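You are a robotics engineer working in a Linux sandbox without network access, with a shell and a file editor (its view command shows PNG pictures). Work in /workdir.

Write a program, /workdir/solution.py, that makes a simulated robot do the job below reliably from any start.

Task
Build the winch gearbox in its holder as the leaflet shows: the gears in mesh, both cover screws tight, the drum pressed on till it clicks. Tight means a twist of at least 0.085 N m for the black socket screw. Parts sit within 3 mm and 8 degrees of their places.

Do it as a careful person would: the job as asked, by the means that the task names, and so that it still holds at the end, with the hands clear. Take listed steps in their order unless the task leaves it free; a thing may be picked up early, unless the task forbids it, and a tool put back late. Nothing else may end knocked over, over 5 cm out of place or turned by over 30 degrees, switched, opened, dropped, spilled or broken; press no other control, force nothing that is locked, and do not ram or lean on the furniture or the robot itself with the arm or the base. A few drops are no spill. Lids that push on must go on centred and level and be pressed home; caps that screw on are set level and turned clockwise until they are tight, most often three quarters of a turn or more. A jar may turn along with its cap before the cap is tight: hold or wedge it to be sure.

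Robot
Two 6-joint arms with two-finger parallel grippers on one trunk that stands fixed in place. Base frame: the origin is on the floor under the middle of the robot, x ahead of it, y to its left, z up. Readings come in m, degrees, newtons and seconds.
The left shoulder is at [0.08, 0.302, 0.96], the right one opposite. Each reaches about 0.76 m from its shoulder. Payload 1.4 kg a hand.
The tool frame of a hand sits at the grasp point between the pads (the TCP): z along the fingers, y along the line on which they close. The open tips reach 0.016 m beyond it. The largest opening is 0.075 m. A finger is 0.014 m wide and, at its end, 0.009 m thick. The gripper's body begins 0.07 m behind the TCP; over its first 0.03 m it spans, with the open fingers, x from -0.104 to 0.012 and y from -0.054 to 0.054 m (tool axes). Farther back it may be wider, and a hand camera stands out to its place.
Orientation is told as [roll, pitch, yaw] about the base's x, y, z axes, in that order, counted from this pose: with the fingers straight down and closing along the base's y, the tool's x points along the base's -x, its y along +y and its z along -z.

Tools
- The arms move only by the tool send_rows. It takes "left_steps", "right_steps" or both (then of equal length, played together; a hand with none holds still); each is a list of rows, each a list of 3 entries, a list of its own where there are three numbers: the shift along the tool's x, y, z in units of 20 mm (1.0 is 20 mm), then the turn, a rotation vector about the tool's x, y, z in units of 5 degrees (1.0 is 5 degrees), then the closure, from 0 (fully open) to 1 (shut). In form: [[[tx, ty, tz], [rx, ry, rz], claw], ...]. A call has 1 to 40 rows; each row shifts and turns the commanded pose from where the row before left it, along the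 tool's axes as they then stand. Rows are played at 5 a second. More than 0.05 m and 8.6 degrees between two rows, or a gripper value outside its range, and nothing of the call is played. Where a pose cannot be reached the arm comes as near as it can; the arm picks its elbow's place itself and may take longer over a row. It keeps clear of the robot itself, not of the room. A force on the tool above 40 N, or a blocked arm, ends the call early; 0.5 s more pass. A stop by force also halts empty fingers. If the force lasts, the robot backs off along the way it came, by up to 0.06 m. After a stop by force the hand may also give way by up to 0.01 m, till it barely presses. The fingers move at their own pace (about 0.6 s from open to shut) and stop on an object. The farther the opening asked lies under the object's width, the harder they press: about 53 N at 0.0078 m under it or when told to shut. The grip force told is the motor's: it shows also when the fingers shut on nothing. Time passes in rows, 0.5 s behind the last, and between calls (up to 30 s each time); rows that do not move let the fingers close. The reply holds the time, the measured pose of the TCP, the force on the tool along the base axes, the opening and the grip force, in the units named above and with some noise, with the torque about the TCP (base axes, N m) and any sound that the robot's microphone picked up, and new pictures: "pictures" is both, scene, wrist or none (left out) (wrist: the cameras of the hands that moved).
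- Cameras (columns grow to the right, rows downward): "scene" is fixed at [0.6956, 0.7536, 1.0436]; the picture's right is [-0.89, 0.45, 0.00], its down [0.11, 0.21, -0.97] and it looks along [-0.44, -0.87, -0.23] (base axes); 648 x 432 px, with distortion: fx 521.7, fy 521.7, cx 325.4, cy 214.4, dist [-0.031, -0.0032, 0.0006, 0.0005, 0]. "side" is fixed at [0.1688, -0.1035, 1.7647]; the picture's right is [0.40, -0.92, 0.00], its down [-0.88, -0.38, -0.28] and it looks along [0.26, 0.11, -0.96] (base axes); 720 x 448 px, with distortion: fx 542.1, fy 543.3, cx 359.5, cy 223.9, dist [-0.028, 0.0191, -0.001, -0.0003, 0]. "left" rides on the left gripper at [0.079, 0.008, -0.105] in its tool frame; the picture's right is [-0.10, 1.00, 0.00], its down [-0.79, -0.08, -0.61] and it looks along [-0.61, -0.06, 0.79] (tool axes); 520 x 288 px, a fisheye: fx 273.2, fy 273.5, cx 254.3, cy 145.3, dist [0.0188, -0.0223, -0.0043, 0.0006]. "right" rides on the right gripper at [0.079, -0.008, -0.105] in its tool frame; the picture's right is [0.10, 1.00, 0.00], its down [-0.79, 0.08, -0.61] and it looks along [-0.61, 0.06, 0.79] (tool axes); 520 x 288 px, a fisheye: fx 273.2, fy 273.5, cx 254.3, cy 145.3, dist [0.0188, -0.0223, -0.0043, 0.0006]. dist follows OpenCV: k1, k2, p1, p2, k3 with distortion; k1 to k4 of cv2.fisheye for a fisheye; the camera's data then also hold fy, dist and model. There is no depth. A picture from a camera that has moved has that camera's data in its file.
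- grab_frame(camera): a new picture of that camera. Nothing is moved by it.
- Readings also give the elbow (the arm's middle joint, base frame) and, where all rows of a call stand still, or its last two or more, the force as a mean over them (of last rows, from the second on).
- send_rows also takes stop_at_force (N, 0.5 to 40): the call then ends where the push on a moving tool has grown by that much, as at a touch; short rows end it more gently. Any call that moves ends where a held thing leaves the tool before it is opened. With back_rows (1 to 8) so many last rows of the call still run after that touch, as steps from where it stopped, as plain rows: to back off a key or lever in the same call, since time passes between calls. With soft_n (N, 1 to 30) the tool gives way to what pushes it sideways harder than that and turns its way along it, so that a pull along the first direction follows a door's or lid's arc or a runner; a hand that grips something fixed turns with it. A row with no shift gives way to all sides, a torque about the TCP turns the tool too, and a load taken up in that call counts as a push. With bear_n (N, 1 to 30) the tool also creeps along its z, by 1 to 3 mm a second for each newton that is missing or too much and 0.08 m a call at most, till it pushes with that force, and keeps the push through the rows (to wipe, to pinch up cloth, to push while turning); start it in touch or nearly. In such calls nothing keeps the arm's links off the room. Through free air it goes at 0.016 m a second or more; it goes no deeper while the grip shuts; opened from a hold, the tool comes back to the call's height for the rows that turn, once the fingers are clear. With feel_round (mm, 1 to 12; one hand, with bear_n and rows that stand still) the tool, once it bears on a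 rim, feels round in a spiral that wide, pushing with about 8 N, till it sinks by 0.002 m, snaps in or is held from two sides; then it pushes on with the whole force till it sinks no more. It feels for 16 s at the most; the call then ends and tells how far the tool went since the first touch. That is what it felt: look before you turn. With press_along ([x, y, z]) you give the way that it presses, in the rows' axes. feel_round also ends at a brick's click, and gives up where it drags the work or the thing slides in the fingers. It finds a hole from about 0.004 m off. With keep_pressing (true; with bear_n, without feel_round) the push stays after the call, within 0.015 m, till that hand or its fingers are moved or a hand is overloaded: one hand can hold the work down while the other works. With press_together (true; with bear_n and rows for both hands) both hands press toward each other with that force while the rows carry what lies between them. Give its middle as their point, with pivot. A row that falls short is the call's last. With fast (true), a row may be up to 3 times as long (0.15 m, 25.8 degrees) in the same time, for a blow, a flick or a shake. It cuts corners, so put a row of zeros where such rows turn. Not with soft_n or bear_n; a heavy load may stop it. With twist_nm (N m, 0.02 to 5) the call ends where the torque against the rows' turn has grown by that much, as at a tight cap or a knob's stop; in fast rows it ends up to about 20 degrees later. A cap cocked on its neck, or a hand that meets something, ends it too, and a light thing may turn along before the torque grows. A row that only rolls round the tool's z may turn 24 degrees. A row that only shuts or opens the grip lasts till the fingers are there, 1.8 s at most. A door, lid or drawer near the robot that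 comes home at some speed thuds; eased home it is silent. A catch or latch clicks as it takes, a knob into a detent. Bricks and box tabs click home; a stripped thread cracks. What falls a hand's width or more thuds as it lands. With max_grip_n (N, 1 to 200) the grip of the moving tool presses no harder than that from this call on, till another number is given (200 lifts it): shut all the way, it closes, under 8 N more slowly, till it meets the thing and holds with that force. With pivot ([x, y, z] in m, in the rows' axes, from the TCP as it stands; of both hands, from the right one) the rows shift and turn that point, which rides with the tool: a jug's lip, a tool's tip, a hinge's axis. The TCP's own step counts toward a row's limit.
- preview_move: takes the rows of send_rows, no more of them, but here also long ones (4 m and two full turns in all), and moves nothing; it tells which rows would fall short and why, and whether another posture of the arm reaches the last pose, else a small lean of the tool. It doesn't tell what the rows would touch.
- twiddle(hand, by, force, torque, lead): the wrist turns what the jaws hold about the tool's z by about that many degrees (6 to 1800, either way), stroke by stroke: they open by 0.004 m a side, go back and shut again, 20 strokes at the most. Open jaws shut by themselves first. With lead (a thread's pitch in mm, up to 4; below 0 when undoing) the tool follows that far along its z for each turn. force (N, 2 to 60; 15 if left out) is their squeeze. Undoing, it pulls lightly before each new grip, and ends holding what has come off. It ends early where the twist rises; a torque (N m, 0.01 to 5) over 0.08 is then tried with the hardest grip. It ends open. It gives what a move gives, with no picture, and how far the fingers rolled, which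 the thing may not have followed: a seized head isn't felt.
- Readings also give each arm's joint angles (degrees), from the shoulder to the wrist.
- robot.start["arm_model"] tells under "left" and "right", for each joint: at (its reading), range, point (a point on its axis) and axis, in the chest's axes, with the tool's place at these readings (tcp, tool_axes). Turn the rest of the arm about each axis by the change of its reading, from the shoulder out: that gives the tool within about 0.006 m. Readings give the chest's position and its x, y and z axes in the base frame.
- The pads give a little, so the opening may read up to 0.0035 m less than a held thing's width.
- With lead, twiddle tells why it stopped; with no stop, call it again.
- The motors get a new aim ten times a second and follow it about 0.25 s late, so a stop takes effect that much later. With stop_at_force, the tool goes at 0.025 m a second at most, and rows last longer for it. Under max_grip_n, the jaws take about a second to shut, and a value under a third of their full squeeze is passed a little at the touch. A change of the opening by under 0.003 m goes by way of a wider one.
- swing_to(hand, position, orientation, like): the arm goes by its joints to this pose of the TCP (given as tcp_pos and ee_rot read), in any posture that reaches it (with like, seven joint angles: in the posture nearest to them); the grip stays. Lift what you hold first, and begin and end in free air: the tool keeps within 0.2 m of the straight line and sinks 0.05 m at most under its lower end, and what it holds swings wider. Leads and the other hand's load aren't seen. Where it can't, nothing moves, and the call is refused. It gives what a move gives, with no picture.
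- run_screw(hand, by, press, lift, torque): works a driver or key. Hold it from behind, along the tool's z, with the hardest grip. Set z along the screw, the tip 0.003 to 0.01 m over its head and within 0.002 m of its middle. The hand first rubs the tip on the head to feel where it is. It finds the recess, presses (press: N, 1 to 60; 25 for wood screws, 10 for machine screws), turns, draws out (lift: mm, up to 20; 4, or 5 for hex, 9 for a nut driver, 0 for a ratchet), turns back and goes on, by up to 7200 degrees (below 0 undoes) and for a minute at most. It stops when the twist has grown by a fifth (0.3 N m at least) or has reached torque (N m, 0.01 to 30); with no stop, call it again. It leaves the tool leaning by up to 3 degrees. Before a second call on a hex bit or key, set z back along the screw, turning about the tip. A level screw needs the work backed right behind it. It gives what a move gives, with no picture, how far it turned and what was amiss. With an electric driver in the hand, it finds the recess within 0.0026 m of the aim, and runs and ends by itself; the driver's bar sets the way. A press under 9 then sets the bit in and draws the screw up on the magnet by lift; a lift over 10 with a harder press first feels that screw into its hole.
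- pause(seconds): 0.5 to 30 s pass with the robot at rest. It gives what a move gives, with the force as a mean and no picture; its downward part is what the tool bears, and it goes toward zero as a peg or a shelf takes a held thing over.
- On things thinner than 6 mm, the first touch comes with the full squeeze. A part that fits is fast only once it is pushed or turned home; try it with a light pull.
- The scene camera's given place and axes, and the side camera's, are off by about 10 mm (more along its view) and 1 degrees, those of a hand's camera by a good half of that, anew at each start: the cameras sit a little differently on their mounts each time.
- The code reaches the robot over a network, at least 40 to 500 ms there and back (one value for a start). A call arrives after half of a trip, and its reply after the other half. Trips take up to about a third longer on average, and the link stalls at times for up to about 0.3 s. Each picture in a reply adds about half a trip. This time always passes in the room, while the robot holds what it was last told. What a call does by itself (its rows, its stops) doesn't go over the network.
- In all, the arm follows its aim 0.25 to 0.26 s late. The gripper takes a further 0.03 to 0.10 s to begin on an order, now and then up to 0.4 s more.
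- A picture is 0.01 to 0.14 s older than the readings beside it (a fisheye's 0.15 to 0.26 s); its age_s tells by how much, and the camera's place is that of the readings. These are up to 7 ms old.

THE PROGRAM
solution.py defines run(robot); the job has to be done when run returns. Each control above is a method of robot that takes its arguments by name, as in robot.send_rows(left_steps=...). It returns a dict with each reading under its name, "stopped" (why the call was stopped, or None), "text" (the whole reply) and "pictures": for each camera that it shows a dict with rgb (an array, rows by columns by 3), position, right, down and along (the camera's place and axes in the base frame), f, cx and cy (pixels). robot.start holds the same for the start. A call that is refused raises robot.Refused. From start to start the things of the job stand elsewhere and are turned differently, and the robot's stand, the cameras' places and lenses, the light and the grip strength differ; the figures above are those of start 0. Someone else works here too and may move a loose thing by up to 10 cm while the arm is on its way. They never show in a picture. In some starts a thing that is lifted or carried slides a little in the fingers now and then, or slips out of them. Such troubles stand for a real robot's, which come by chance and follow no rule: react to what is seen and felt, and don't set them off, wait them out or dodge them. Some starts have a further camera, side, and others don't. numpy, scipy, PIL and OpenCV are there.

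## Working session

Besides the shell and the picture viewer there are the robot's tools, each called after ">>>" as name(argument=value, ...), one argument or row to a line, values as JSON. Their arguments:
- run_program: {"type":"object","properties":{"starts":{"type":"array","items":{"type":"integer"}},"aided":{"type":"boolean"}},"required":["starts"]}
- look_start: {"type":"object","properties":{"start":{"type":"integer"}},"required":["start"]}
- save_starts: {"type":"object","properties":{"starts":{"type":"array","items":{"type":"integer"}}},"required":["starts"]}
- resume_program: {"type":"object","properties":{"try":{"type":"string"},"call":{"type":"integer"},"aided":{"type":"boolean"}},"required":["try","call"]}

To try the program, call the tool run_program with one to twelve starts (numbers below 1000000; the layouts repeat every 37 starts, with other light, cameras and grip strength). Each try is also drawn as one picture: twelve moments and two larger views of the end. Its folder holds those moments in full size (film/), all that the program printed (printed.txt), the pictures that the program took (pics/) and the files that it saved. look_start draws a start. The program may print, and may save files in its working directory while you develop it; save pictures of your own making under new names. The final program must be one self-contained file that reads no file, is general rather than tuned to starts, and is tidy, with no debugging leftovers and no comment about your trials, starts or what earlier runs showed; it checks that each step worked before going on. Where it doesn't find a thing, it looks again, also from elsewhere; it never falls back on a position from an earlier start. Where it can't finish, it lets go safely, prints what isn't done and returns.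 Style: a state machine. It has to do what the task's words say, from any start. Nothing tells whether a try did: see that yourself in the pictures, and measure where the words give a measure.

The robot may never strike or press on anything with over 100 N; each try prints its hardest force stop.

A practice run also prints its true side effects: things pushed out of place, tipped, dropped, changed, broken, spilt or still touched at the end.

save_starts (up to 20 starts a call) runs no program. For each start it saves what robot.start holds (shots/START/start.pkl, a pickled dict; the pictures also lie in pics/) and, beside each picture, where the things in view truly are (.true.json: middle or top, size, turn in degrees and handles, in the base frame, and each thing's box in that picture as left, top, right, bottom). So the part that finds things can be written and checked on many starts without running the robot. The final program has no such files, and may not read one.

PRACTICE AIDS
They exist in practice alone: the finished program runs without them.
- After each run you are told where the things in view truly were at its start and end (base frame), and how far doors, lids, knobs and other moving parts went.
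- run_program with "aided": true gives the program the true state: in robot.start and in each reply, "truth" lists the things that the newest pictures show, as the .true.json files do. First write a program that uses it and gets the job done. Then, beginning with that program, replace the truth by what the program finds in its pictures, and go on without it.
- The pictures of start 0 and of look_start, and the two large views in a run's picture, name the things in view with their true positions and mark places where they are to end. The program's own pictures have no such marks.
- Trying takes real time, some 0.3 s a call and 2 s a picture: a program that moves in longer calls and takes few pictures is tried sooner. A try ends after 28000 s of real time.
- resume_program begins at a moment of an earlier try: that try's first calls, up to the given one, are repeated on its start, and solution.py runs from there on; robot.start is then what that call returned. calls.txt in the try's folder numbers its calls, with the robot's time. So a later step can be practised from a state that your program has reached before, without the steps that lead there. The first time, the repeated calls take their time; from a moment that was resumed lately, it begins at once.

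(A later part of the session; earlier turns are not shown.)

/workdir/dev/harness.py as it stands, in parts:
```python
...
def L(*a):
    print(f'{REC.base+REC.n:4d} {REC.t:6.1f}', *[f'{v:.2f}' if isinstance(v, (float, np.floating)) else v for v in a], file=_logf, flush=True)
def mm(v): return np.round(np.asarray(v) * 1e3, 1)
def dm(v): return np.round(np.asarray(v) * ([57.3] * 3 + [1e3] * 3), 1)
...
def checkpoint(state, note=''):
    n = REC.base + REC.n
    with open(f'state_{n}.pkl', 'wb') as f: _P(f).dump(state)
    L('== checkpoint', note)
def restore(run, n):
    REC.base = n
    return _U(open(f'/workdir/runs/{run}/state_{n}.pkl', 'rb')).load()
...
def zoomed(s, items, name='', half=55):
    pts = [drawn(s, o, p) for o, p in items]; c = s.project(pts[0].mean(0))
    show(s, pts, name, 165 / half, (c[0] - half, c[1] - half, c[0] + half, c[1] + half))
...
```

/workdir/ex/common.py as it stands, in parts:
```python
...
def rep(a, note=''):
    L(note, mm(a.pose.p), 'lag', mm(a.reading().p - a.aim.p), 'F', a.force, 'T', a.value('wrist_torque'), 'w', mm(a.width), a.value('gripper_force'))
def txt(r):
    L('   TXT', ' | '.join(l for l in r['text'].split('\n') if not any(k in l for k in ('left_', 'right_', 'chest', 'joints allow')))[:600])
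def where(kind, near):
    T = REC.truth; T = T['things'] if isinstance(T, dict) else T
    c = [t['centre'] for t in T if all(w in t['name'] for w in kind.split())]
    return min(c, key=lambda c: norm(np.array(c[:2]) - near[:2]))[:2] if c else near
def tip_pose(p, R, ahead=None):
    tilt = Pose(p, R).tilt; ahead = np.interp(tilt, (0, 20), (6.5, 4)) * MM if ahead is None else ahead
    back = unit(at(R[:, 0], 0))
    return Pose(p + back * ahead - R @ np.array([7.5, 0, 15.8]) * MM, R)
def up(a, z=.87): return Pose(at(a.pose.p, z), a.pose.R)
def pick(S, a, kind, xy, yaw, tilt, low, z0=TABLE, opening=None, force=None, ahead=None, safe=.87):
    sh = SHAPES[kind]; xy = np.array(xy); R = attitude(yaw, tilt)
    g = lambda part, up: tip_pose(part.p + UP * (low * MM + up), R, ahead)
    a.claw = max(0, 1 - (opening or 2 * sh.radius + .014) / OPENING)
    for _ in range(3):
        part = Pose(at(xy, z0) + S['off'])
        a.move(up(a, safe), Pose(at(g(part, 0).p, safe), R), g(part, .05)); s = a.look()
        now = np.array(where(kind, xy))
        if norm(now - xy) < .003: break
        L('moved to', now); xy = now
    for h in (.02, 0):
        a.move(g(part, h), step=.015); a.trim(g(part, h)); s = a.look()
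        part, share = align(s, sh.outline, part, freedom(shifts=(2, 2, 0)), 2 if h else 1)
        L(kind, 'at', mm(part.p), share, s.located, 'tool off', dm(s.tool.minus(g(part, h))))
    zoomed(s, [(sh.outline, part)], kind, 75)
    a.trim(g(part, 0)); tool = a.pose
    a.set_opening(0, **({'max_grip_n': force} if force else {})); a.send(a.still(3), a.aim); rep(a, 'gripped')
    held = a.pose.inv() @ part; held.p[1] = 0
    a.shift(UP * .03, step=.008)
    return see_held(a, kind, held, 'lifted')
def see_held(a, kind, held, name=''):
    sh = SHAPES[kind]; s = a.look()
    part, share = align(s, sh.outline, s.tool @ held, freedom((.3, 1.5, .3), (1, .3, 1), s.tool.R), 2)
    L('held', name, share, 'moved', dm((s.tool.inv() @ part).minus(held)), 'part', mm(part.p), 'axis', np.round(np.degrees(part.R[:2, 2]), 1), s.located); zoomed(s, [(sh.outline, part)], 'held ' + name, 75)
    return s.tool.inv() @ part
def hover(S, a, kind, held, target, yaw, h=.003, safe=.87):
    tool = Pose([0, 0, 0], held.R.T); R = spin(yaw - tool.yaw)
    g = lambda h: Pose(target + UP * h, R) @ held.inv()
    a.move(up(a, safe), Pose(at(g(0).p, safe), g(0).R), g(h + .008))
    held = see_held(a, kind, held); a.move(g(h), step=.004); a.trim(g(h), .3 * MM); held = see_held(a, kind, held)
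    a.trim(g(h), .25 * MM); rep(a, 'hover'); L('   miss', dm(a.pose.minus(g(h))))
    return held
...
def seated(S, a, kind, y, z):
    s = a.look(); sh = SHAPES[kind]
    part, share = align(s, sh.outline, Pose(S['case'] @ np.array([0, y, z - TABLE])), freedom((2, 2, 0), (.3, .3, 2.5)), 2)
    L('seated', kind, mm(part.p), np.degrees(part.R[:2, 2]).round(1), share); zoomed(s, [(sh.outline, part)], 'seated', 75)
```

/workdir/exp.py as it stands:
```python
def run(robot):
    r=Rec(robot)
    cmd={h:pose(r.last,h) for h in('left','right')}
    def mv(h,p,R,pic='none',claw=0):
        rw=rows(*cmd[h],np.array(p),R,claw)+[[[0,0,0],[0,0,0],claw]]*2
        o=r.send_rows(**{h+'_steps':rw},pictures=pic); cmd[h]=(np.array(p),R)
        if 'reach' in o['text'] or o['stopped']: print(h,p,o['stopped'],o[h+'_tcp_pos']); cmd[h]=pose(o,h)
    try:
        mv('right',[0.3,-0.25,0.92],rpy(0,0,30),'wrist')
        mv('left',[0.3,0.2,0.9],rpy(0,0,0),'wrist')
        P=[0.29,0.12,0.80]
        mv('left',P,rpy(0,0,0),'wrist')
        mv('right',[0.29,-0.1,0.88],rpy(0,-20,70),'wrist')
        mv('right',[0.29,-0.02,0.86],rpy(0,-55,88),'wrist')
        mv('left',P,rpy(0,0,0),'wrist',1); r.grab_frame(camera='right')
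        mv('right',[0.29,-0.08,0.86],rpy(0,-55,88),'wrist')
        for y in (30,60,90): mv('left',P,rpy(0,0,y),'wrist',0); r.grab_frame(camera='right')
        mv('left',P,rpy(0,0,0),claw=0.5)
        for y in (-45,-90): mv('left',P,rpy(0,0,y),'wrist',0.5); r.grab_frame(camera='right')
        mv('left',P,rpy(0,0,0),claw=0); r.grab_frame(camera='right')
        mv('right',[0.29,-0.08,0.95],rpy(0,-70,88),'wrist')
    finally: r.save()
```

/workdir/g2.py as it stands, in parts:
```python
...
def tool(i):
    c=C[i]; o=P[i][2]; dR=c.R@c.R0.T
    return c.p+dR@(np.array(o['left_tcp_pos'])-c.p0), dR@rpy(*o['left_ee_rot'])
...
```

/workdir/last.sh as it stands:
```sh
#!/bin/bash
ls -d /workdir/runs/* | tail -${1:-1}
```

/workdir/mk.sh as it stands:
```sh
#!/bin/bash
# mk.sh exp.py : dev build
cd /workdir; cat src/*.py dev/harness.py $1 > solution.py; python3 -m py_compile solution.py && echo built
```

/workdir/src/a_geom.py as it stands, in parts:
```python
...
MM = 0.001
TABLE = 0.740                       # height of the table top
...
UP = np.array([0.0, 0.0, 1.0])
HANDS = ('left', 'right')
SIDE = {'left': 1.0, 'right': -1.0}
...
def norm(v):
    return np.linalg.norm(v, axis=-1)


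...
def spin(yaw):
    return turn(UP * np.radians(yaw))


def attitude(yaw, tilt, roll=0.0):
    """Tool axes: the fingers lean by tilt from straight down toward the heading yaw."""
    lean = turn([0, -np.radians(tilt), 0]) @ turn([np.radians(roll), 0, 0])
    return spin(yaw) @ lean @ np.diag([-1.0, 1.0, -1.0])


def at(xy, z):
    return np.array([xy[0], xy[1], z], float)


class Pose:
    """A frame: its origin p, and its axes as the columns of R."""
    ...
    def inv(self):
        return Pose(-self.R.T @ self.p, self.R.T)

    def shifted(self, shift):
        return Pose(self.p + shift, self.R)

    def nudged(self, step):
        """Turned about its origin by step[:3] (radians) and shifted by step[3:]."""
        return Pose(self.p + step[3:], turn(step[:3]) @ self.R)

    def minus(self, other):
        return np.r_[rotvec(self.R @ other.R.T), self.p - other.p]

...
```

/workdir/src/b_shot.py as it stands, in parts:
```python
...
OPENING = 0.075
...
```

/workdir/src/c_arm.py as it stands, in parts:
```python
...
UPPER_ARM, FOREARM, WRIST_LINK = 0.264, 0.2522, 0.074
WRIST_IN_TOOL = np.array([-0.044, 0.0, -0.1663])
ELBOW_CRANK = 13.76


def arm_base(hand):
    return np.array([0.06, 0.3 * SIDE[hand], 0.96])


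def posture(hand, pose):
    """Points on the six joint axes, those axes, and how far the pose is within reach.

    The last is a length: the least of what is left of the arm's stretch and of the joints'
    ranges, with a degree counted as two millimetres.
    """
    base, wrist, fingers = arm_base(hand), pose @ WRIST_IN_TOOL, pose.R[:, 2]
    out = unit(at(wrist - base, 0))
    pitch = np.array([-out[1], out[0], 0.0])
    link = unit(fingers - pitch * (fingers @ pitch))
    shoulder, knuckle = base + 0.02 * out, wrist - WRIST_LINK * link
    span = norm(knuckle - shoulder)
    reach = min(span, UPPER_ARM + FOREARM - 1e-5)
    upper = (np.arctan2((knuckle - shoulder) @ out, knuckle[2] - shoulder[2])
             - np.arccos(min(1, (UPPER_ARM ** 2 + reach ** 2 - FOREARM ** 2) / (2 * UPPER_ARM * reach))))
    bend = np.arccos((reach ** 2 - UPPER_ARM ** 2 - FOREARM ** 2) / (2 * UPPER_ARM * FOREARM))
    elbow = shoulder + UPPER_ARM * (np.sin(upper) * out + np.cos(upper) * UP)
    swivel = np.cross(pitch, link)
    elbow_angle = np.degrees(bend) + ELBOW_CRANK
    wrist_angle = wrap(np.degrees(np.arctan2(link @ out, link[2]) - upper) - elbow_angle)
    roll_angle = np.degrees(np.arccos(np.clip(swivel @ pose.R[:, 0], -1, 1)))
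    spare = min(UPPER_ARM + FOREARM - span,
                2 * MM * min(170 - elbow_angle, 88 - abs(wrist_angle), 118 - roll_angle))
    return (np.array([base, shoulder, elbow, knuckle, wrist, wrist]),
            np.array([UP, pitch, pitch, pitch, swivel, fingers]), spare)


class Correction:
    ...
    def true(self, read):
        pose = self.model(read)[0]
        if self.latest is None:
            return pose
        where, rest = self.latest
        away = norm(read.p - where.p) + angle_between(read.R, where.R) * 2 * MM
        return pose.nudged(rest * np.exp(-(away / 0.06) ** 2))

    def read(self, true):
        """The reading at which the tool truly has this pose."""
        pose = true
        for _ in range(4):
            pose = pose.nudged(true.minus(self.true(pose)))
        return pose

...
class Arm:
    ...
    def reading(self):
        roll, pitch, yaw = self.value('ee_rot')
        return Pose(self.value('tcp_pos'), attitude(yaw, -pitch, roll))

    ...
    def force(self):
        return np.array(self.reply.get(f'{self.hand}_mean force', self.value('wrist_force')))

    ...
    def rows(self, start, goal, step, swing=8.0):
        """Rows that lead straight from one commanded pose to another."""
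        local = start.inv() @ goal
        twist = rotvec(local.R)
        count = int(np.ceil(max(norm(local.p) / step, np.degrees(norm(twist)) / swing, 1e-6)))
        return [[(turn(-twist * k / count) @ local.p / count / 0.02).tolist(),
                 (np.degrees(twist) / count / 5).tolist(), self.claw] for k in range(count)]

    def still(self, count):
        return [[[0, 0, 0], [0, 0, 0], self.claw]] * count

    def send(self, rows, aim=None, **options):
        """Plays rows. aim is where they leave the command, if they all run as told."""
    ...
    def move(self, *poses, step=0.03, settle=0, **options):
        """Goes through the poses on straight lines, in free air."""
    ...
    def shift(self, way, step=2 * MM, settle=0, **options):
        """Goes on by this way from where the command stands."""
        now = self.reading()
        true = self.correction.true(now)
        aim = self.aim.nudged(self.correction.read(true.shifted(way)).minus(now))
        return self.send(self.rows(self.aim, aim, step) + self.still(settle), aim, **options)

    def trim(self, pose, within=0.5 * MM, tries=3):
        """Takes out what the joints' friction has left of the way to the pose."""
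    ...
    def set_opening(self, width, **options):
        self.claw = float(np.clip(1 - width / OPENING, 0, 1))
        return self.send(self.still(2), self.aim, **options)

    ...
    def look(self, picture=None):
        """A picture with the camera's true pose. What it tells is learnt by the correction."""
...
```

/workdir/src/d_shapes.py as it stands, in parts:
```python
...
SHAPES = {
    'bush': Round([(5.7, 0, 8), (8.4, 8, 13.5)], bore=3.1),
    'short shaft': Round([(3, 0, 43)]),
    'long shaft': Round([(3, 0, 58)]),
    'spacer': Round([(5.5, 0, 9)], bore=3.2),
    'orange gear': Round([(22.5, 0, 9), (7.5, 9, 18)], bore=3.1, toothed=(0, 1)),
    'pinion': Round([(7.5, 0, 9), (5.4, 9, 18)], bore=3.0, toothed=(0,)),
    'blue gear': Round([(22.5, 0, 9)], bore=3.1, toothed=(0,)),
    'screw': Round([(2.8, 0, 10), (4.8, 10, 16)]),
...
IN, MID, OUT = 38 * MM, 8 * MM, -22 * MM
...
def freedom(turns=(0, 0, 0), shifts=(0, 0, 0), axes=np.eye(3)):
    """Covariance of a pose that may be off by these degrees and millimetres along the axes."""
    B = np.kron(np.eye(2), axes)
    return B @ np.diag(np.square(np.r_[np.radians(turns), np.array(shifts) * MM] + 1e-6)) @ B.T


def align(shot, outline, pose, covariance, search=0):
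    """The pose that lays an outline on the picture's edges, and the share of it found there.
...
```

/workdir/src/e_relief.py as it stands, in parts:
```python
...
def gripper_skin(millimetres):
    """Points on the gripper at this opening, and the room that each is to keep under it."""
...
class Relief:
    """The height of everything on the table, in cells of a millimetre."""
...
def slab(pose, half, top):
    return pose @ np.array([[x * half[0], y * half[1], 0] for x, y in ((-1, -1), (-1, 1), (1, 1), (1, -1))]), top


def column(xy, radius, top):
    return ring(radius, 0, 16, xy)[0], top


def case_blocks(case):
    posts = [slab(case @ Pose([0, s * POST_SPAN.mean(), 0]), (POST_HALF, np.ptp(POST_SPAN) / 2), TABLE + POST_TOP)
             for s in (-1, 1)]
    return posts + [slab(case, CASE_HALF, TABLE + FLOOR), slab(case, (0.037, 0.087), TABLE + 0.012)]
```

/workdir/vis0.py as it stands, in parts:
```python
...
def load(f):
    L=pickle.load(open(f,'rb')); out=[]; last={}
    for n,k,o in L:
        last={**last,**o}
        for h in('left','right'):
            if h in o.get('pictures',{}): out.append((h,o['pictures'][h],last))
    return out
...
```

```bash
cd /workdir; cat > t6.py <<'E'
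from dev.lib import *
D=pickle.load(open('runs/014_start1/prev.pkl','rb'))
print([(d[0],d[1],round(Pose(d[1],d[2]).yaw),d[3],d[4][20:70]) for d in D if 'joint' in d[4]])
print('spare<0 but ok',[round(d[3],3) for d in D if d[3]<0 and 'every' in d[4]])
D=[d for d in D if 'every' in d[4] or 'body' in d[4]]
bad=np.array(['body' in d[4] for d in D])
pts=gripper_skin(75)[0][::3]
def feats(d):
    P=Pose(d[1],d[2]); return P@pts
W=np.array([feats(d) for d in D])
best=[]
for x in np.arange(.06,.2,.005):
  for z in np.arange(.76,.93,.01):
    for zt in (.93,.96,1.0,2):
      m=np.maximum(np.maximum(W[...,0]-x,z-W[...,2]),W[...,2]-zt).min(1)
      best.append((int(((m<0)!=bad).sum()),round(x,3),round(z,2),zt))
print(len(D),bad.sum(),sorted(best)[:8])
_,x,z,zt=sorted(best)[0]; m=np.maximum(np.maximum(W[...,0]-x,z-W[...,2]),W[...,2]-zt).min(1)
for d,mi,b in zip(D,m,bad):
    if (mi<0)!=b: P=Pose(d[1],d[2]); print(d[0],b,np.round(P.p,3),round(P.yaw),round(P.tilt),round(mi,3),round(d[3],3),np.round(P@WRIST_IN_TOOL,3))
E
python3 t6.py
```

```text
[('right', array([0.2949, 0.1685, 0.8447]), -18, np.float64(-0.005854496405157672), 'l short: row 2 (row 2: joint 4 at its end (1 is at'), ('right', array([ 0.3518, -0.0831,  0.8001]), -72, np.float64(-0.006980429900031425), 'l short: row 2 (row 2: joint 6 at its end (1 is at')]
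spare<0 but ok [np.float64(-0.004), np.float64(-0.006)]
310 82 [(43, np.float64(0.12), np.float64(0.76), 0.96), (43, np.float64(0.12), np.float64(0.76), 1.0), (43, np.float64(0.12), np.float64(0.76), 2), (43, np.float64(0.12), np.float64(0.77), 0.96), (43, np.float64(0.12), np.float64(0.77), 1.0), (43, np.float64(0.12), np.float64(0.77), 2), (43, np.float64(0.12), np.float64(0.78), 0.96), (43, np.float64(0.12), np.float64(0.78), 1.0)]
left True [0.197 0.328 0.823] -75 6 0.011 0.026 [0.204 0.303 0.993]
left False [0.254 0.418 0.878] 21 20 -0.01 0.058 [0.238 0.412 1.049]
left True [0.191 0.052 0.855] -92 -17 0.001 0.046 [ 0.187 -0.038  1.001]
left False [0.195 0.015 0.869] -10 16 -0.031 0.091 [0.192 0.016 1.041]
left True [0.202 0.102 0.82 ] -128 41 0.002 0.052 [0.249 0.162 0.975]
left False [0.198 0.01  0.763] 31 -15 -0.01 0.075 [0.27  0.054 0.913]
left False [0.199 0.395 0.855] -30 30 -0.062 0.036 [0.159 0.418 1.021]
left False [0.262 0.162 0.842] -4 25 -0.026 0.048 [0.23  0.164 1.011]
left False [ 0.242 -0.047  0.823] 3 18 -0.033 0.094 [ 0.233 -0.047  0.995]
left False [0.253 0.129 0.878] -43 32 -0.013 0.047 [0.216 0.164 1.042]
left True [0.204 0.04  0.819] -101 28 0.007 0.064 [0.212 0.079 0.986]
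left False [ 0.19  -0.062  0.846] -8 36 -0.089 0.102 [ 0.129 -0.053  1.007]
left True [0.224 0.378 0.758] -104 -5 0.015 0.012 [0.21  0.322 0.92 ]
left True [0.224 0.256 0.809] 96 7 0.03 0.03 [0.222 0.281 0.98 ]
left True [0.223 0.129 0.836] -100 -18 0.019 0.07 [0.207 0.038 0.981]
left False [0.23  0.149 0.799] 34 17 -0.028 0.052 [0.225 0.146 0.971]
left False [0.199 0.065 0.879] -146 3 -0.029 0.072 [0.17  0.045 1.047]
left False [0.24  0.022 0.864] -40 35 -0.033 0.068 [0.196 0.06  1.025]
left True [0.207 0.17  0.817] -103 35 0.011 0.03 [0.22  0.227 0.979]
left False [0.215 0.289 0.86 ] -53 30 -0.031 0.027 [0.187 0.326 1.026]
left False [0.225 0.223 0.823] -40 21 -0.035 0.024 [0.211 0.234 0.994]
left False [ 0.219 -0.044  0.825] 49 7 -0.008 0.014 [ 0.234 -0.028  0.996]
left False [ 0.241 -0.022  0.858] -36 39 -0.041 0.079 [0.185 0.02  1.015]
right False [ 0.243 -0.213  0.879] -25 36 -0.039 0.043 [ 0.187 -0.187  1.039]
right False [ 0.251 -0.342  0.797] -16 15 -0.02 0.031 [ 0.25  -0.341  0.969]
right False [ 0.187 -0.291  0.797] 10 -17 -0.018 0.056 [ 0.276 -0.276  0.943]
right False [ 0.154 -0.211  0.879] 127 -10 -0.056 0.046 [ 0.111 -0.154  1.035]
right False [0.191 0.052 0.878] 138 32 -0.004 0.083 [0.229 0.018 1.042]
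right False [ 0.21  -0.359  0.853] 38 40 -0.065 0.028 [ 0.152 -0.404  1.008]
right False [0.207 0.194 0.831] -18 0 -0.031 0.008 [0.249 0.18  0.997]
right True [ 0.225 -0.297  0.795] 64 35 0.006 0.015 [ 0.199 -0.35   0.956]
right False [0.262 0.007 0.872] -12 17 -0.005 0.075 [0.257 0.008 1.044]
right True [ 0.239 -0.07   0.758] 113 30 0.036 0.063 [ 0.257 -0.113  0.924]
right True [ 0.197 -0.186  0.78 ] 57 -20 0.013 0.083 [ 0.251 -0.105  0.922]
right True [ 0.232 -0.057  0.792] 104 -8 0.023 0.091 [0.216 0.008 0.95 ]
right False [0.252 0.025 0.873] -1 34 -0.038 0.099 [0.196 0.026 1.035]
right True [0.22  0.185 0.778] 86 32 0.033 0.11 [0.217 0.134 0.942]
right True [ 0.21  -0.305  0.848] -94 27 0.021 0.023 [ 0.212 -0.27   1.016]
right True [ 0.166 -0.213  0.875] -15 -5 0.016 0.055 [ 0.223 -0.228  1.037]
right False [0.204 0.015 0.776] 6 3 -0.041 0.107 [0.237 0.018 0.944]
right False [ 0.194 -0.065  0.775] 11 8 -0.062 0.075 [ 0.213 -0.062  0.946]
right True [ 0.21  -0.189  0.793] -99 -13 0.007 0.01 [ 0.197 -0.269  0.945]
right False [ 0.27  -0.141  0.809] 0 24 -0.013 0.053 [ 0.244 -0.141  0.979]
```

```bash
cd /workdir; cat > t6.py <<'E'
from dev.lib import *
from scipy.optimize import differential_evolution
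D=pickle.load(open('runs/014_start1/prev.pkl','rb'))
D=[d for d in D if 'every' in d[4] or 'body' in d[4]]
bad=np.array(['body' in d[4] for d in D]); p=np.array([d[1] for d in D]); R=np.array([d[2] for d in D])
def marg(v):
    ms=[]
    for k in range((len(v)-3)//4):
        c=p+R@np.array([v[3+4*k],0,v[4+4*k]]); dx=np.maximum(c[:,0]-v[0],0); dz=np.maximum(np.maximum(v[1]-c[:,2],c[:,2]-v[2]),0)
        ms.append(np.hypot(dx,dz)-v[5+4*k])
    return np.min(ms,0)
def loss(v): return np.log1p(np.exp(np.clip(np.where(bad,1,-1)*marg(v)/.002,-30,30))).sum()
for n in (1,2):
    r=differential_evolution(loss,[(.08,.14),(.7,.9),(.85,1)]+[(-.12,.1),(-.2,.02),(0,.16),(0,1)]*n,maxiter=150,popsize=12,seed=1,polish=False)
    m=marg(r.x); print(n,r.fun,r.x,((m<0)!=bad).sum(),np.round(m[(m<0)!=bad],3))
E
python3 t6.py
```

```text
1 93.0949308518823 [ 0.1398  0.7992  0.8748 -0.0402 -0.0924  0.1013  0.2697] 19 [-0.007  0.015  0.    -0.026  0.001 -0.003  0.027 -0.011  0.003 -0.013  0.     0.01  -0.013  0.002  0.001  0.003  0.014 -0.003 -0.022]
2 39.52264095265572 [ 0.1399  0.7432  0.8503  0.0734 -0.1223  0.0391  0.0628 -0.0364 -0.0487  0.0905  0.3375] 10 [ 0.001 -0.014  0.008 -0.005 -0.     0.001 -0.02   0.006  0.005 -0.008]
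```

```bash
cd /workdir
python3 - <<'E'
s=open('src/c_arm.py').read()
s=s.replace('''    spare = min(UPPER_ARM + FOREARM - span,
''','''    beam = norm(np.maximum((pose @ HAND_BALLS[:, :3])[:, ::2] - BEAM_CORNER, 0)) - HAND_BALLS[:, 3]
    spare = min(UPPER_ARM + FOREARM - span, beam.min(),
''').replace('''ELBOW_CRANK = 13.76
''','''ELBOW_CRANK = 13.76
BEAM_CORNER = np.array([0.14, 0.85])        # x and z of the front top edge of the robot's trunk
HAND_BALLS = np.array([[0.073, 0, -0.122, 0.039], [-0.036, 0, -0.049, 0.09]])
''').replace("the least of what is left of the arm's stretch and of the joints'\n    ranges, with","the least of what is left of the arm's stretch, of the room before\n    the trunk and of the joints' ranges, with")
open('src/c_arm.py','w').write(s)
E
cat > ex/common2.py <<'E'
GRIPS = {'bush': (8.9, 17), 'short shaft': (33, 6), 'long shaft': (46, 6), 'spacer': (2, 11), 'orange gear': (10.5, 18), 'pinion': (10.5, 11), 'blue gear': (2, 48), 'screw': (10.7, 10), 'drum': (4, 30)}
def world0(S):
    o = S['off']; P = lambda x, y, yaw=0: Pose(np.array([x, y, TABLE]) + o, spin(yaw))
    S['fixed'] = case_blocks(S['case']) + [slab(P(.49, .154), (.026, .104), .764), slab(P(.49, .069), (.034, .008), .834), slab(P(.491, .44), (.06, .06), .816), slab(P(.51, -.115, -21), (.03, .066), .756)]
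    S['fixed'] += [slab(P(.72 + k * .005, .05), (.1, .2), .745 + k * .008) for k in range(25)]
    S['loose'] = [[k, P(x, y).p + UP * z] for k, x, y, z in (('bush', .326, .185, 0), ('bush', .232, .001, 0), ('bush', .537, .311, 0), ('short shaft', .49, .239, .008), ('short shaft', .49, .205, .008), ('long shaft', .49, .171, .008),
        ('spacer', .575, .107, 0), ('orange gear', .568, .03, 0), ('pinion', .426, .151, 0), ('blue gear', .411, .008, 0), ('screw', .585, .181, 0), ('screw', .565, .271, 0), ('drum', .371, -.098, 0))]
    S['fitted'] = []
def relief(S, skip=None):
    return Relief(S['fixed'] + [column(p, r, p[2] + hi) for k, p in [t for t in S['loose'] + S['fitted'] if t is not skip] for r, lo, hi in SHAPES[k].outer])
def plan(S, thing, seat, hands=HANDS, tilts=range(0, 45, 5)):
    kind, p = thing; low, dia = np.array(GRIPS[kind]) * MM; rel = relief(S, thing); best = []
    def options(h, p, tilt, widths, lift):
        out = []
        for yaw in range(-150, 151, 5):
            pose = tip_pose(p + UP * low, attitude(yaw, tilt)); sp = min(posture(h, pose)[2], posture(h, pose.shifted(UP * lift))[2])
            if sp < .006: continue
            room = rel.room(pose, *widths)
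            az = np.degrees(np.arctan2(*(p - arm_base(h))[1::-1]))
            if room: out.append((10 / room + .05 / min(sp, .04) + abs(yaw - az) / 100, yaw, room))
        return min(out) if out else None
    for h in hands:
        for tilt in tilts:
            A = options(h, p, tilt, (dia, dia + .012), .06); B = A and options(h, seat, tilt, (dia, dia + .005), .06)
            if B: best.append((A[0] + B[0] + abs(tilt - 8) / 15, h, tilt, A[1], B[1], A[2], B[2]))
    L('plan', kind, min(best)); return min(best)[1:5]
def press_axis(a): return (a.correction.true(a.aim).R.T @ -UP).tolist()
def pick2(S, thing, seat, **k):
    for _ in range(3):
        h, tilt, pyaw, yaw = plan(S, thing, seat, **k); a = S['arms'][h]; kind = thing[0]; sh = SHAPES[kind]; low, dia = GRIPS[kind]
        for b in S['arms'].values():
            if b is not a and abs(b.pose.p[1]) < .29: b.move(up(b), Pose([.28, .3 * SIDE[b.hand], .93], attitude(0, 0)))
        R = attitude(pyaw, tilt); g = lambda part, h: tip_pose(part.p + UP * (low * MM + h), R); part = Pose(thing[1]); a.claw = 1 - (dia * MM + .012) / OPENING
        a.move(up(a), Pose(at(g(part, 0).p, .87), R), g(part, .015)); s = a.look()
        part, share = align(s, sh.outline, part, freedom(shifts=(2, 2, 0)), 2)
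        a.move(g(part, .001), step=.006); a.trim(g(part, 0), .8 * MM); s = a.look()
        part, share = align(s, sh.outline, part, freedom(shifts=(1, 1, 0)), 2)
        now = np.array(where(kind, (thing[1] - S['off'])[:2])) + S['off'][:2]
        if norm(now - thing[1][:2]) > .004: thing[1][:2] = now; L('moved'); continue
        L(kind, 'at', mm(part.p), share, s.located, 'tool off', dm(s.tool.minus(g(part, 0)))); zoomed(s, [(sh.outline, part)], kind, 75)
        a.set_opening(0); rep(a, 'gripped'); held = a.pose.inv() @ part; held.p[1] = 0
        a.shift(UP * .03, step=.008); S['loose'] = [t for t in S['loose'] if t is not thing]
        return a, see_held(a, kind, held, 'lifted'), yaw
def truth_of(kind, S, p):
    c = [t for t in REC.truth if all(w in t['name'] for w in kind.split())]
    t = min(c, key=lambda t: norm(np.array(t['centre']) + S['off'] - p)) if c else None
    return t and (t['centre'], t['tilt'], t['yaw'])
def fit(S, thing, y, entry, seat, bear=8, wide=2.5, **k):
    kind = thing[0]; P = lambda z: S['case'] @ np.array([0, y, z * MM - TABLE])
    a, held, yaw = pick2(S, thing, P(seat), **k)
    held = hover(S, a, kind, held, P(entry), yaw, .002)
    st = lambda n: L('  ', n, mm((a.pose @ held).p), a.force, truth_of(kind, S, P(seat)))
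    S['held'] = (a, held); checkpoint(S, 'hover ' + kind)
    r = a.shift(-UP * .007, step=MM, stop_at_force=4); st('touch' if r['stopped'] else 'free')
    if (a.pose @ held).p[2] > (entry - 3) * MM:
        r = a.send(a.still(5), bear_n=bear, feel_round=wide, press_along=press_axis(a)); txt(r); st('felt')
    r = a.shift(-UP * ((a.pose @ held).p[2] - seat * MM + .004), step=1.5 * MM, stop_at_force=7); st('down'); txt(r)
    held = see_held(a, kind, held, 'down')
    r = a.set_opening(GRIPS[kind][1] * MM + .005); txt(r); a.shift(UP * .03, step=.008); seated(S, a, kind, y, seat * MM); st('end')
    S['fitted'].append([kind, P(seat)]); checkpoint(S, kind)
def first(S, kind): return [t for t in S['loose'] if t[0] == kind][0]
E
cat > ex/e8.py <<'E'
def dev_main(robot):
    S = restore('011_start0', 14); world0(S)
    for kind, y, entry, seat in (('bush', MID, 756, 748), ('bush', IN, 756, 748), ('bush', OUT, 756, 748), ('short shaft', IN, 761.5, 748), ('short shaft', MID, 761.5, 748), ('long shaft', OUT, 761.5, 748), ('spacer', OUT, 806, 761.5)):
        fit(S, first(S, kind), y, entry, seat)
E
./mk.sh "ex/common.py ex/common2.py ex/e8.py"
```

```text
built
```

>>> resume_program(
  try="runs/011_start0",
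  call=14,
  aided=true,
)

```text
start 0: the program ran to its end; ended at 397 s after 187 calls; force stops 0; side effects: none; picture: runs/015_start0/film.png
truly, at the start (base frame, m): bronze bush middle [0.326, 0.185, 0.747], turned 90.0 degrees; short steel shaft middle [0.49, 0.239, 0.769], turned -90.0 degrees; bronze bush middle [0.232, 0.001, 0.747], turned -10.0 degrees; short steel shaft middle [0.49, 0.205, 0.769], turned -90.0 degrees; bronze bush middle [0.537, 0.311, 0.747], turned 48.0 degrees; long steel shaft middle [0.49, 0.171, 0.777], turned -90.0 degrees; black spacer middle [0.575, 0.107, 0.744], turned 117.0 degrees; orange double gear middle [0.568, 0.03, 0.749], turned 2.0 degrees; white pinion middle [0.426, 0.151, 0.749], turned -76.0 degrees; blue output gear middle [0.411, 0.008, 0.744], turned -174.0 degrees; clear gearbox cover middle [0.51, -0.115, 0.753], turned -111.0 degrees; black socket screw middle [0.585, 0.181, 0.748], turned -102.0 degrees; black socket screw middle [0.565, 0.271, 0.748], turned -16.0 degrees; red winch drum middle [0.371, -0.098, 0.751], turned -134.0 degrees; address label middle [0.446, 0.44, 0.815], turned -90.0 degrees; label feeder middle [0.491, 0.44, 0.777], turned -90.0 degrees
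truly, at the end (base frame, m): bronze bush middle [0.329, 0.058, 0.755], turned 61.0 degrees; short steel shaft middle [0.33, 0.087, 0.769], turned -168.0 degrees; bronze bush middle [0.329, 0.087, 0.755], turned -45.0 degrees; short steel shaft middle [0.33, 0.058, 0.769], turned -125.0 degrees; bronze bush middle [0.338, 0.02, 0.765], turned -168.0 degrees; long steel shaft middle [0.349, 0.011, 0.762], turned -128.0 degrees; black spacer middle [0.394, 0.04, 0.744], turned -119.0 degrees; orange double gear middle [0.568, 0.03, 0.749], turned 2.0 degrees; white pinion middle [0.426, 0.151, 0.749], turned -76.0 degrees; blue output gear middle [0.411, 0.008, 0.744], turned -174.0 degrees; clear gearbox cover middle [0.51, -0.115, 0.753], turned -111.0 degrees; black socket screw middle [0.585, 0.181, 0.748], turned -102.0 degrees; black socket screw middle [0.565, 0.271, 0.748], turned -16.0 degrees; red winch drum middle [0.371, -0.098, 0.751], turned -134.0 degrees; purple gearbox case middle [0.33, 0.05, 0.763], turned -90.0 degrees; red-handled hex key middle [0.49, 0.07, 0.789], turned -90.0 degrees
```

```bash
cd /workdir; grep -v "held\|STOP\|TXT t: [0-9.]*$\| hover \[" $(./last.sh)/log.txt | cut -c1-5,13-330 | sed 's/np.float64//g'
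```

```text
  14 plan bush ((4.339476164368199), 'left', 10, -20, -40, 12, 12)
  22 moved
  22 plan bush ((4.3333430608027435), 'left', 10, -5, -40, 12, 12)
  28 bush at [346.2 282.9 740. ] 0.58 True tool off [-0.   0.2 -0.2 -0.2  0.1 -0.7]
  29 gripped [344.8 282.4 764.6] lag [-0.5 -1.1 -0.9] F [ 0.61 -0.12  0.49] T [-0.02, -0.01, -0.01] w 15.30 52.60
  41    miss [ 0.1 -0.   0.1 -0.1 -0.4 -0.1]
  41 == checkpoint hover bush
  42    touch [319.7  68.  755.2] [ 0.1 -0.1  1.3] ([0.33, 0.059, 0.761], 1, 58.0)
  43    TXT t: 97.5 | the left tool went since the first touch: [0.0003, 0.0003, -0.0001]
  43    felt [320.4  69.4 754.4] [-0.1   0.07  9.88] ([0.33, 0.059, 0.761], 2, 58.0)
  44    down [320.4  68.9 754.8] [-2.4  1.3  2.3] ([0.33, 0.059, 0.762], 2, 58.0)
  44    TXT t: 99.1 | stopped in row 4 (left hand): the force on the tool changed by as much as was asked; the commanded pose now lies on the row's line, as far along as the tool got
  48 seated bush [320.3  68.1 752.2] [ 1.1 -0.9] 0.23
  48    end [318.1  71.2 781.8] [ 0.1 -0.3 -1.5] ([0.331, 0.058, 0.759], 24, 55.0)
  48 == checkpoint bush
  48 plan bush ((8.917290502205583), 'left', 0, -55, -90, 12, 5)
  54 bush at [221.8  11.6 740. ] 0.55 True tool off [ 0.5 -0.   0.2 -0.3  1.5 -0.7]
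  55 gripped [222.2  10.6 763.6] lag [-0.3  2.  -1.1] F [ 0.72 -1.84  1.36] T [0.07, 0.03, 0.02] w 15.20 53.00
  67    miss [ 0.3 -0.1  0.   0.3 -0.4  0.2]
  67 == checkpoint hover bush
  68    free [321.1  97.8 752.2] [-0.9  0.4  1.2] ([0.33, 0.089, 0.76], 2, -45.0)
  69    down [321.5  98.6 747.9] [-0.9 -0.6  1.8] ([0.331, 0.089, 0.755], 2, -45.0)
  69    TXT t: 134.7 | stopped in row 6 (left hand): the force on the tool changed by as much as was asked; the commanded pose now lies on the row's line, as far along as the tool got
  73 seated bush [320.3  98.2 748.5] [1.3 0. ] 0.26
  73    end [320.5  98.5 776.2] [-0.2  0.  -2.6] ([0.331, 0.089, 0.755], 0, -45.0)
  73 == checkpoint bush
  73 plan bush ((6.105614195050167), 'left', 30, 5, -90, 12, 12)
  80 bush at [527.6 321.3 740. ] 0.62 True tool off [ 0.2  0.2  0.2 -0.8  1.2 -1.1]
  81 gripped [522.9 321.2 766.7] lag [ 1.1 -1.3 -2.5] F [-1.15  0.23 -0.38] T [-0.03, -0.03, -0.04] w 15.20 52.70
  93    miss [ 0.   0.2 -0.3 -0.1  0.2  0.5]
  93 == checkpoint hover bush
  94    touch [319.5  38.7 755.4] [-0.3 -0.3  2.5] ([0.329, 0.029, 0.762], 1, -46.0)
  95    TXT t: 190.7 | the left tool went since the first touch: [0.0004, 0.0005, -0.001]
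  95    felt [320.3  38.3 753.3] [-0.7   1.35  9.96] ([0.331, 0.027, 0.761], 4, -47.0)
  96    down [320.4  36.3 754.3] [1.1 0.5 4.4] ([0.331, 0.027, 0.761], 6, -47.0)
  96    TXT t: 192.2 | stopped in row 3 (left hand): the force on the tool changed by as much as was asked; the commanded pose now lies on the row's line, as far along as the tool got
 100 seated bush [320.3  38.2 748.5] [0.9 0.4] 0.37
 100    end [319.3  37.7 782.2] [-0.3 -0.4 -2.1] ([0.331, 0.029, 0.759], 23, -45.0)
 100 == checkpoint bush
 100 plan short shaft ((5.957650913804367), 'left', 10, -5, -85, 12, 5)
 105 short shaft at [480.7 249.1 748. ] 0.49 True tool off [ 0.5 -0.4  0.1  0.1  2.6  0.1]
 106 gripped [480.9 249.9 797.7] lag [0.1 0.7 0.5] F [-3.25  0.44  0.57] T [0.05, -0.02, -0.01] w 4.30 53.40
 118    miss [ 0.1  0.1 -0.1 -0.1  0.5  0.5]
 118 == checkpoint hover short shaft
 119    touch [320.1  98.6 760.2] [-0.6 -0.9  0.4] ([0.33, 0.089, 0.783], 0, -168.0)
 120    TXT t: 246.9 | the left tool went since the first touch: [0.0004, 0.0005, -0.0001]
 120    felt [320.5  98.3 745.4] [-0.7   0.15  9.4 ] ([0.331, 0.088, 0.769], 1, -168.0)
 121    down [320.7  98.8 745.1] [-0.6  1.  12.9] ([0.331, 0.088, 0.769], 1, -168.0)
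 125 seated short shaft [320.4  98.1 749.3] [-0.5  0.2] 0.29
 125    end [320.7  99.4 770.3] [ 1.4 -0.1 -1.8] ([0.331, 0.088, 0.769], 0, -168.0)
 125 == checkpoint short shaft
 125 plan short shaft ((4.763809575632949), 'left', 10, -10, -45, 8, 12)
 132 short shaft at [480.3 215.3 748. ] 0.52 True tool off [ 0.3  0.   0.2  0.3  1.3 -1.3]
 133 gripped [480.1 214.7 796.9] lag [-0.5  1.5 -2.9] F [ 1.82 -0.35 -0.04] T [-0.01, -0.01, -0.01] w 4.70 52.90
 145    miss [ 0.   0.3  0.1 -0.4  0.1 -0.4]
 145 == checkpoint hover short shaft
 146    touch [318.3  67.8 757.3] [ 2.6 -1.7  0. ] ([0.33, 0.059, 0.782], 2, -125.0)
 147    down [319.3  67.1 745.7] [-0.7  0.4  0.9] ([0.331, 0.058, 0.77], 2, -125.0)
 151 seated short shaft [320.4  68.2 748.1] [0.3 0.7] 0.49
 151    end [320.7  67.3 773.4] [ 0.4 -0.1 -2. ] ([0.331, 0.058, 0.769], 0, -125.0)
 151 == checkpoint short shaft
 151 plan long shaft ((4.309651224611534), 'left', 10, -15, -45, 12, 12)
 156 long shaft at [480.7 181.6 748. ] 0.64 True tool off [ 0.  -0.1 -0.1 -0.2  1.  -0.6]
 157 gripped [479.8 182.1 810.1] lag [0.4 0.  0.9] F [-0.56  0.11  1.05] T [-0.01, 0.04, -0.01] w 4.50 52.80
 169    miss [ 0.2 -0.1 -0.   0.7 -0.3 -0.4]
 169 == checkpoint hover long shaft
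 170    touch [320.9  38.5 761.9] [ 2.7 -3.1  0.7] ([0.33, 0.032, 0.79], 1, -119.0)
 171    felt [319.6  34.7 748.5] [-0.74  1.46  9.25] ([0.329, 0.027, 0.777], 2, -118.0)
 172    down [319.3  34.4 748.5] [-1.   1.8 -0.6] ([0.329, 0.027, 0.777], 2, -118.0)
 172    TXT t: 345.7 | stopped in row 4 (left hand): the force on the tool changed by as much as was asked; the commanded pose now lies on the row's line, as far along as the tool got
 176 seated long shaft [319.8  37.8 747.1] [-0.1 -1.1] 0.56
 176    end [319.5  35.7 774.3] [-0.4  1.9 -2.7] ([0.329, 0.027, 0.777], 0, -118.0)
 176 == checkpoint long shaft
 176 plan spacer ((10.499301945690359), 'left', 30, -70, -65, 12, 2)
 181 spacer at [565.6 116.5 740. ] 0.48 True tool off [-0.2  0.1  0.2 -0.5  3.  -0.2]
 182 gripped [563.  122.5 758.9] lag [-0.5 -0.2 -0.5] F [ 3.81 -0.27  1.66] T [0.01, 0.06, -0.02] w 9.30 53.40
 194    miss [ 0.3  0.  -0.1 -0.9  0.1  0.9]
 194 == checkpoint hover spacer
 195    touch [322.9  36.1 806.5] [ 1.2 -1.4  0.8] ([0.333, 0.027, 0.81], 1, 123.0)
 196    felt [343.5  15.3 791.2] [ 0.88 -0.83  5.98] ([0.354, 0.007, 0.795], 7, 123.0)
 197    down [346.9  13.2 764.7] [-0.3  0.1  0.7] ([0.358, 0.005, 0.768], 8, 123.0)
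 197    TXT t: 391.5 | stopped in row 22 (left hand): the force on the tool changed by as much as was asked; the commanded pose now lies on the row's line, as far along as the tool got
 201 seated spacer [320.5  38.3 762.7] [1.6 1. ] 0.41
 201    end [348.4  15.3 792.6] [ 0.6 -1.  -1.6] ([0.394, 0.04, 0.744], 0, -119.0)
 201 == checkpoint spacer
```

```bash
cd /workdir
cat >> ex/common2.py <<'E'
def path(a, pivot, moves, **k):
    """moves: (shift, yaw) from the present command"""
    now = a.reading(); true = a.correction.true(now); rows = []; aim = start = a.aim
    for d, yaw in moves:
        T = Pose(pivot + d, spin(yaw)) @ Pose(-pivot) @ true
        g = start.nudged(a.correction.read(T).minus(now)); rows += a.rows(aim, g, .05); aim = g
    return a.send(rows, None if 'bear_n' in k else aim, **k)
def circle(r, n, per, drop=0, twist=0, tper=8):
    out = []
    for k in range(1, n + 1):
        env = min(1, k / 3, (n - k) / 2); t = 2 * np.pi * k / per
        out.append((np.array([r * env * np.cos(t), r * env * np.sin(t), -drop * k / n]) * MM, twist * env * np.sin(2 * np.pi * k / tper)))
    return out
E
cat > ex/e9.py <<'E'
def dev_main(robot):
    S = restore('015_start0', 41); a, held = S['held']; R = a.pose.R; rng = np.random.default_rng(1)
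    P = lambda z: S['case'] @ np.array([0, MID, z * MM - TABLE]); R = (a.pose @ held).R
    for t in range(6):
        ang = t * 1.05 + .3; off = np.array([np.cos(ang), np.sin(ang), 0]) * 1.1 * MM
        for name in 'ABCD':
            g = Pose(P(757.5) + off, R) @ held.inv(); a.move(g.shifted(UP * .003), g, step=.004); a.trim(g, .4 * MM, 2)
            a.shift(-UP * .0035, step=MM); p0 = (a.pose @ held).p; f0 = a.force
            if p0[2] > .753:
                if name == 'A': r = path(a, p0, circle(1.5, 20, 8), bear_n=4, press_along=press_axis(a))
                if name == 'B': r = path(a, p0, circle(0, 20, 8, twist=7), bear_n=4, press_along=press_axis(a))
                if name == 'C': r = path(a, p0, circle(1.5, 20, 8, drop=3))
                if name == 'D': r = path(a, p0, circle(1.2, 20, 7, drop=3, twist=5, tper=10))
            p1 = (a.pose @ held).p; f1 = a.force
            a.shift(-UP * .002, step=MM); p2 = (a.pose @ held).p
            L(name, mm(p0 - P(756)), f0[2], '->', mm(p1 - P(756)), f1[2], mm(p2 - P(756))[2], a.force[2], 'IN' if p2[2] < .7525 else '')
            a.shift(UP * (.760 - p2[2] + .003), step=.004)
        held = see_held(a, 'bush', held); s = a.look(); S['case'], sh = align(s, case_outline, S['case'], freedom((0, 0, .5), (1, 1, 0))); L('case', mm(S['case'].p), sh)
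E
./mk.sh "ex/common.py ex/common2.py ex/e9.py"
```

```text
built
```

>>> resume_program(
  try="runs/015_start0",
  call=41,
)

```text
start 0: the program ran to its end; ended at 409 s after 179 calls; force stops 0; side effects: gb bush1 is still touched; picture: runs/016_start0/film.png
truly, at the start (base frame, m): bronze bush middle [0.326, 0.185, 0.747], turned 90.0 degrees; short steel shaft middle [0.49, 0.239, 0.769], turned -90.0 degrees; bronze bush middle [0.232, 0.001, 0.747], turned -10.0 degrees; short steel shaft middle [0.49, 0.205, 0.769], turned -90.0 degrees; bronze bush middle [0.537, 0.311, 0.747], turned 48.0 degrees; long steel shaft middle [0.49, 0.171, 0.777], turned -90.0 degrees; black spacer middle [0.575, 0.107, 0.744], turned 117.0 degrees; orange double gear middle [0.568, 0.03, 0.749], turned 2.0 degrees; white pinion middle [0.426, 0.151, 0.749], turned -76.0 degrees; blue output gear middle [0.411, 0.008, 0.744], turned -174.0 degrees; clear gearbox cover middle [0.51, -0.115, 0.753], turned -111.0 degrees; black socket screw middle [0.585, 0.181, 0.748], turned -102.0 degrees; black socket screw middle [0.565, 0.271, 0.748], turned -16.0 degrees; red winch drum middle [0.371, -0.098, 0.751], turned -134.0 degrees; address label middle [0.446, 0.44, 0.815], turned -90.0 degrees; label feeder middle [0.491, 0.44, 0.777], turned -90.0 degrees
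truly, at the end (base frame, m): bronze bush middle [0.333, 0.057, 0.762], turned 63.0 degrees; short steel shaft middle [0.49, 0.239, 0.769], turned -90.0 degrees; bronze bush middle [0.232, 0.001, 0.747], turned -10.0 degrees; short steel shaft middle [0.49, 0.205, 0.769], turned -90.0 degrees; bronze bush middle [0.537, 0.311, 0.747], turned 48.0 degrees; long steel shaft middle [0.49, 0.171, 0.777], turned -90.0 degrees; black spacer middle [0.575, 0.107, 0.744], turned 117.0 degrees; orange double gear middle [0.568, 0.03, 0.749], turned 2.0 degrees; white pinion middle [0.426, 0.151, 0.749], turned -76.0 degrees; blue output gear middle [0.411, 0.008, 0.744], turned -174.0 degrees; clear gearbox cover middle [0.51, -0.115, 0.753], turned -111.0 degrees; black socket screw middle [0.585, 0.181, 0.748], turned -102.0 degrees; black socket screw middle [0.565, 0.271, 0.748], turned -16.0 degrees; red winch drum middle [0.371, -0.098, 0.751], turned -134.0 degrees; purple gearbox case middle [0.33, 0.05, 0.763], turned -90.0 degrees; red-handled hex key middle [0.49, 0.069, 0.789], turned -90.0 degrees
```

```bash
cd /workdir; cat $(./last.sh)/log.txt | cut -c13-200
```

```text
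A [ 0.6  0.8 -0.6] 5.00 -> [ 0.6  0.5 -0.6] 5.60 -1.00 9.30 
B [1.1 0.6 0.2] 9.40 -> [1.5 0.3 0.5] 7.90 0.10 9.90 
C [ 1.   0.2 -0. ] 9.30 -> [ 0.8  0.6 -0.6] 14.30 -1.20 16.30 
D [ 0.9  0.5 -0.1] 6.70 -> [ 1.   1.2 -0.9] 13.60 -1.20 15.70 
held  0.39 moved [ 0.   0.3 -0.   0.1  0.1 -0.1] part [320.9  70.1 756.6] axis [ 0.2 -0.7] True
case [320.7  59.9 740. ] 0.77
A [0.6 0.7 0.1] 4.00 -> [ 0.3  0.8 -0.2] 8.20 -0.70 9.50 
B [-0.2  0.9 -0.4] 6.90 -> [-1.   0.7 -4.7] 0.50 -6.20 5.00 IN
C [ 0.5  1.9 -0.3] 7.80 -> [ 0.3  2.2 -1.1] 10.70 -1.70 18.90 
D [ 0.1  1.3 -0.1] 4.20 -> [ 0.4  2.2 -0.9] 10.30 -1.40 14.80 
held  0.45 moved [ 0.  -1.1 -0.   0.1  0.1 -0.2] part [320.6  70.8 756.7] axis [-1.   0.1] True
case [320.6  60.1 740. ] 0.75
A [-0.8  0.4 -0.1] 3.30 -> [-1.2  1.2 -1.5] 4.60 -1.90 9.20 
B [-1.   0.5 -1.3] 3.50 -> [-2.1  0.4 -5.9] 5.10 -6.80 9.20 IN
C [-0.4  0.5 -0.1] 5.10 -> [-0.4  1.1 -0.5] 10.10 -1.00 14.50 
D [-0.9  1.1 -0.4] 7.30 -> [-1.2  0.5 -5.2] 0.70 -6.10 5.30 IN
held  0.39 moved [ 0.  -0.2 -0.   0.4  0.1 -0.2] part [319.3  69.2 759.7] axis [-0.1  0.2] True
case [320.6  60.  740. ] 0.75
A [-0.6 -1.  -0.1] 6.70 -> [-0.3 -0.4  0.1] 4.10 -0.40 8.10 
B [-1.6 -0.8 -0.2] 8.60 -> [-2.5 -0.4 -1.4] 7.20 -1.70 9.00 
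C [-1.2 -0.6 -0. ] 6.90 -> [-1.2 -0.3 -1.1] 12.90 -1.40 14.30 
D [-1.5 -0.6 -0.7] 2.10 -> [-1.   0.5 -1.7] 7.70 -2.10 12.00 
held  0.51 moved [-0.  -0.9  0.  -0.5 -0.2 -0.2] part [320.1  68.6 756.8] axis [-0.7  0.3] True
case [320.6  59.7 740. ] 0.75
A [ 1.6 -2.2  0. ] 9.30 -> [ 1.2 -1.9  0.2] 6.50 -0.10 7.80 
B [-0.3 -1.2 -0.1] 6.10 -> [-1.1 -0.5 -0.8] 4.30 -1.50 8.00 
C [ 0.3 -1.7  0.2] 8.00 -> [ 0.3 -0.5 -0.8] 12.70 -1.10 15.20 
D [-0.5 -0.6 -0.2] 7.60 -> [-1.5 -0.  -1.7] 9.60 -2.20 15.20 
held  0.46 moved [-0.  -0.8  0.  -0.4 -0.   0.2] part [320.2  68.2 755.8] axis [-0.7  0.2] True
case [320.6  59.6 740. ] 0.74
A [ 1.7 -1.4  0.3] 6.50 -> [ 1.3 -1.4  0.4] 5.60 -0.10 8.40 
B [ 0.7 -0.4  0.1] 5.70 -> [-0.9  0.2 -1.5] 7.90 -2.10 11.30 
C [ 1.6 -1.1 -0.1] 8.70 -> [ 1.3 -0.1 -0.9] 14.70 -1.70 17.90 
D [ 1.9 -2.   0.2] 5.60 -> [ 1.  -0.4 -0.9] 13.10 -1.20 16.90 
held  0.32 moved [-0.  -0.7  0.   0.5  0.1 -0.1] part [321.2  68.2 757. ] axis [-1.1  0.2] True
case [320.6  59.6 740. ] 0.76
```

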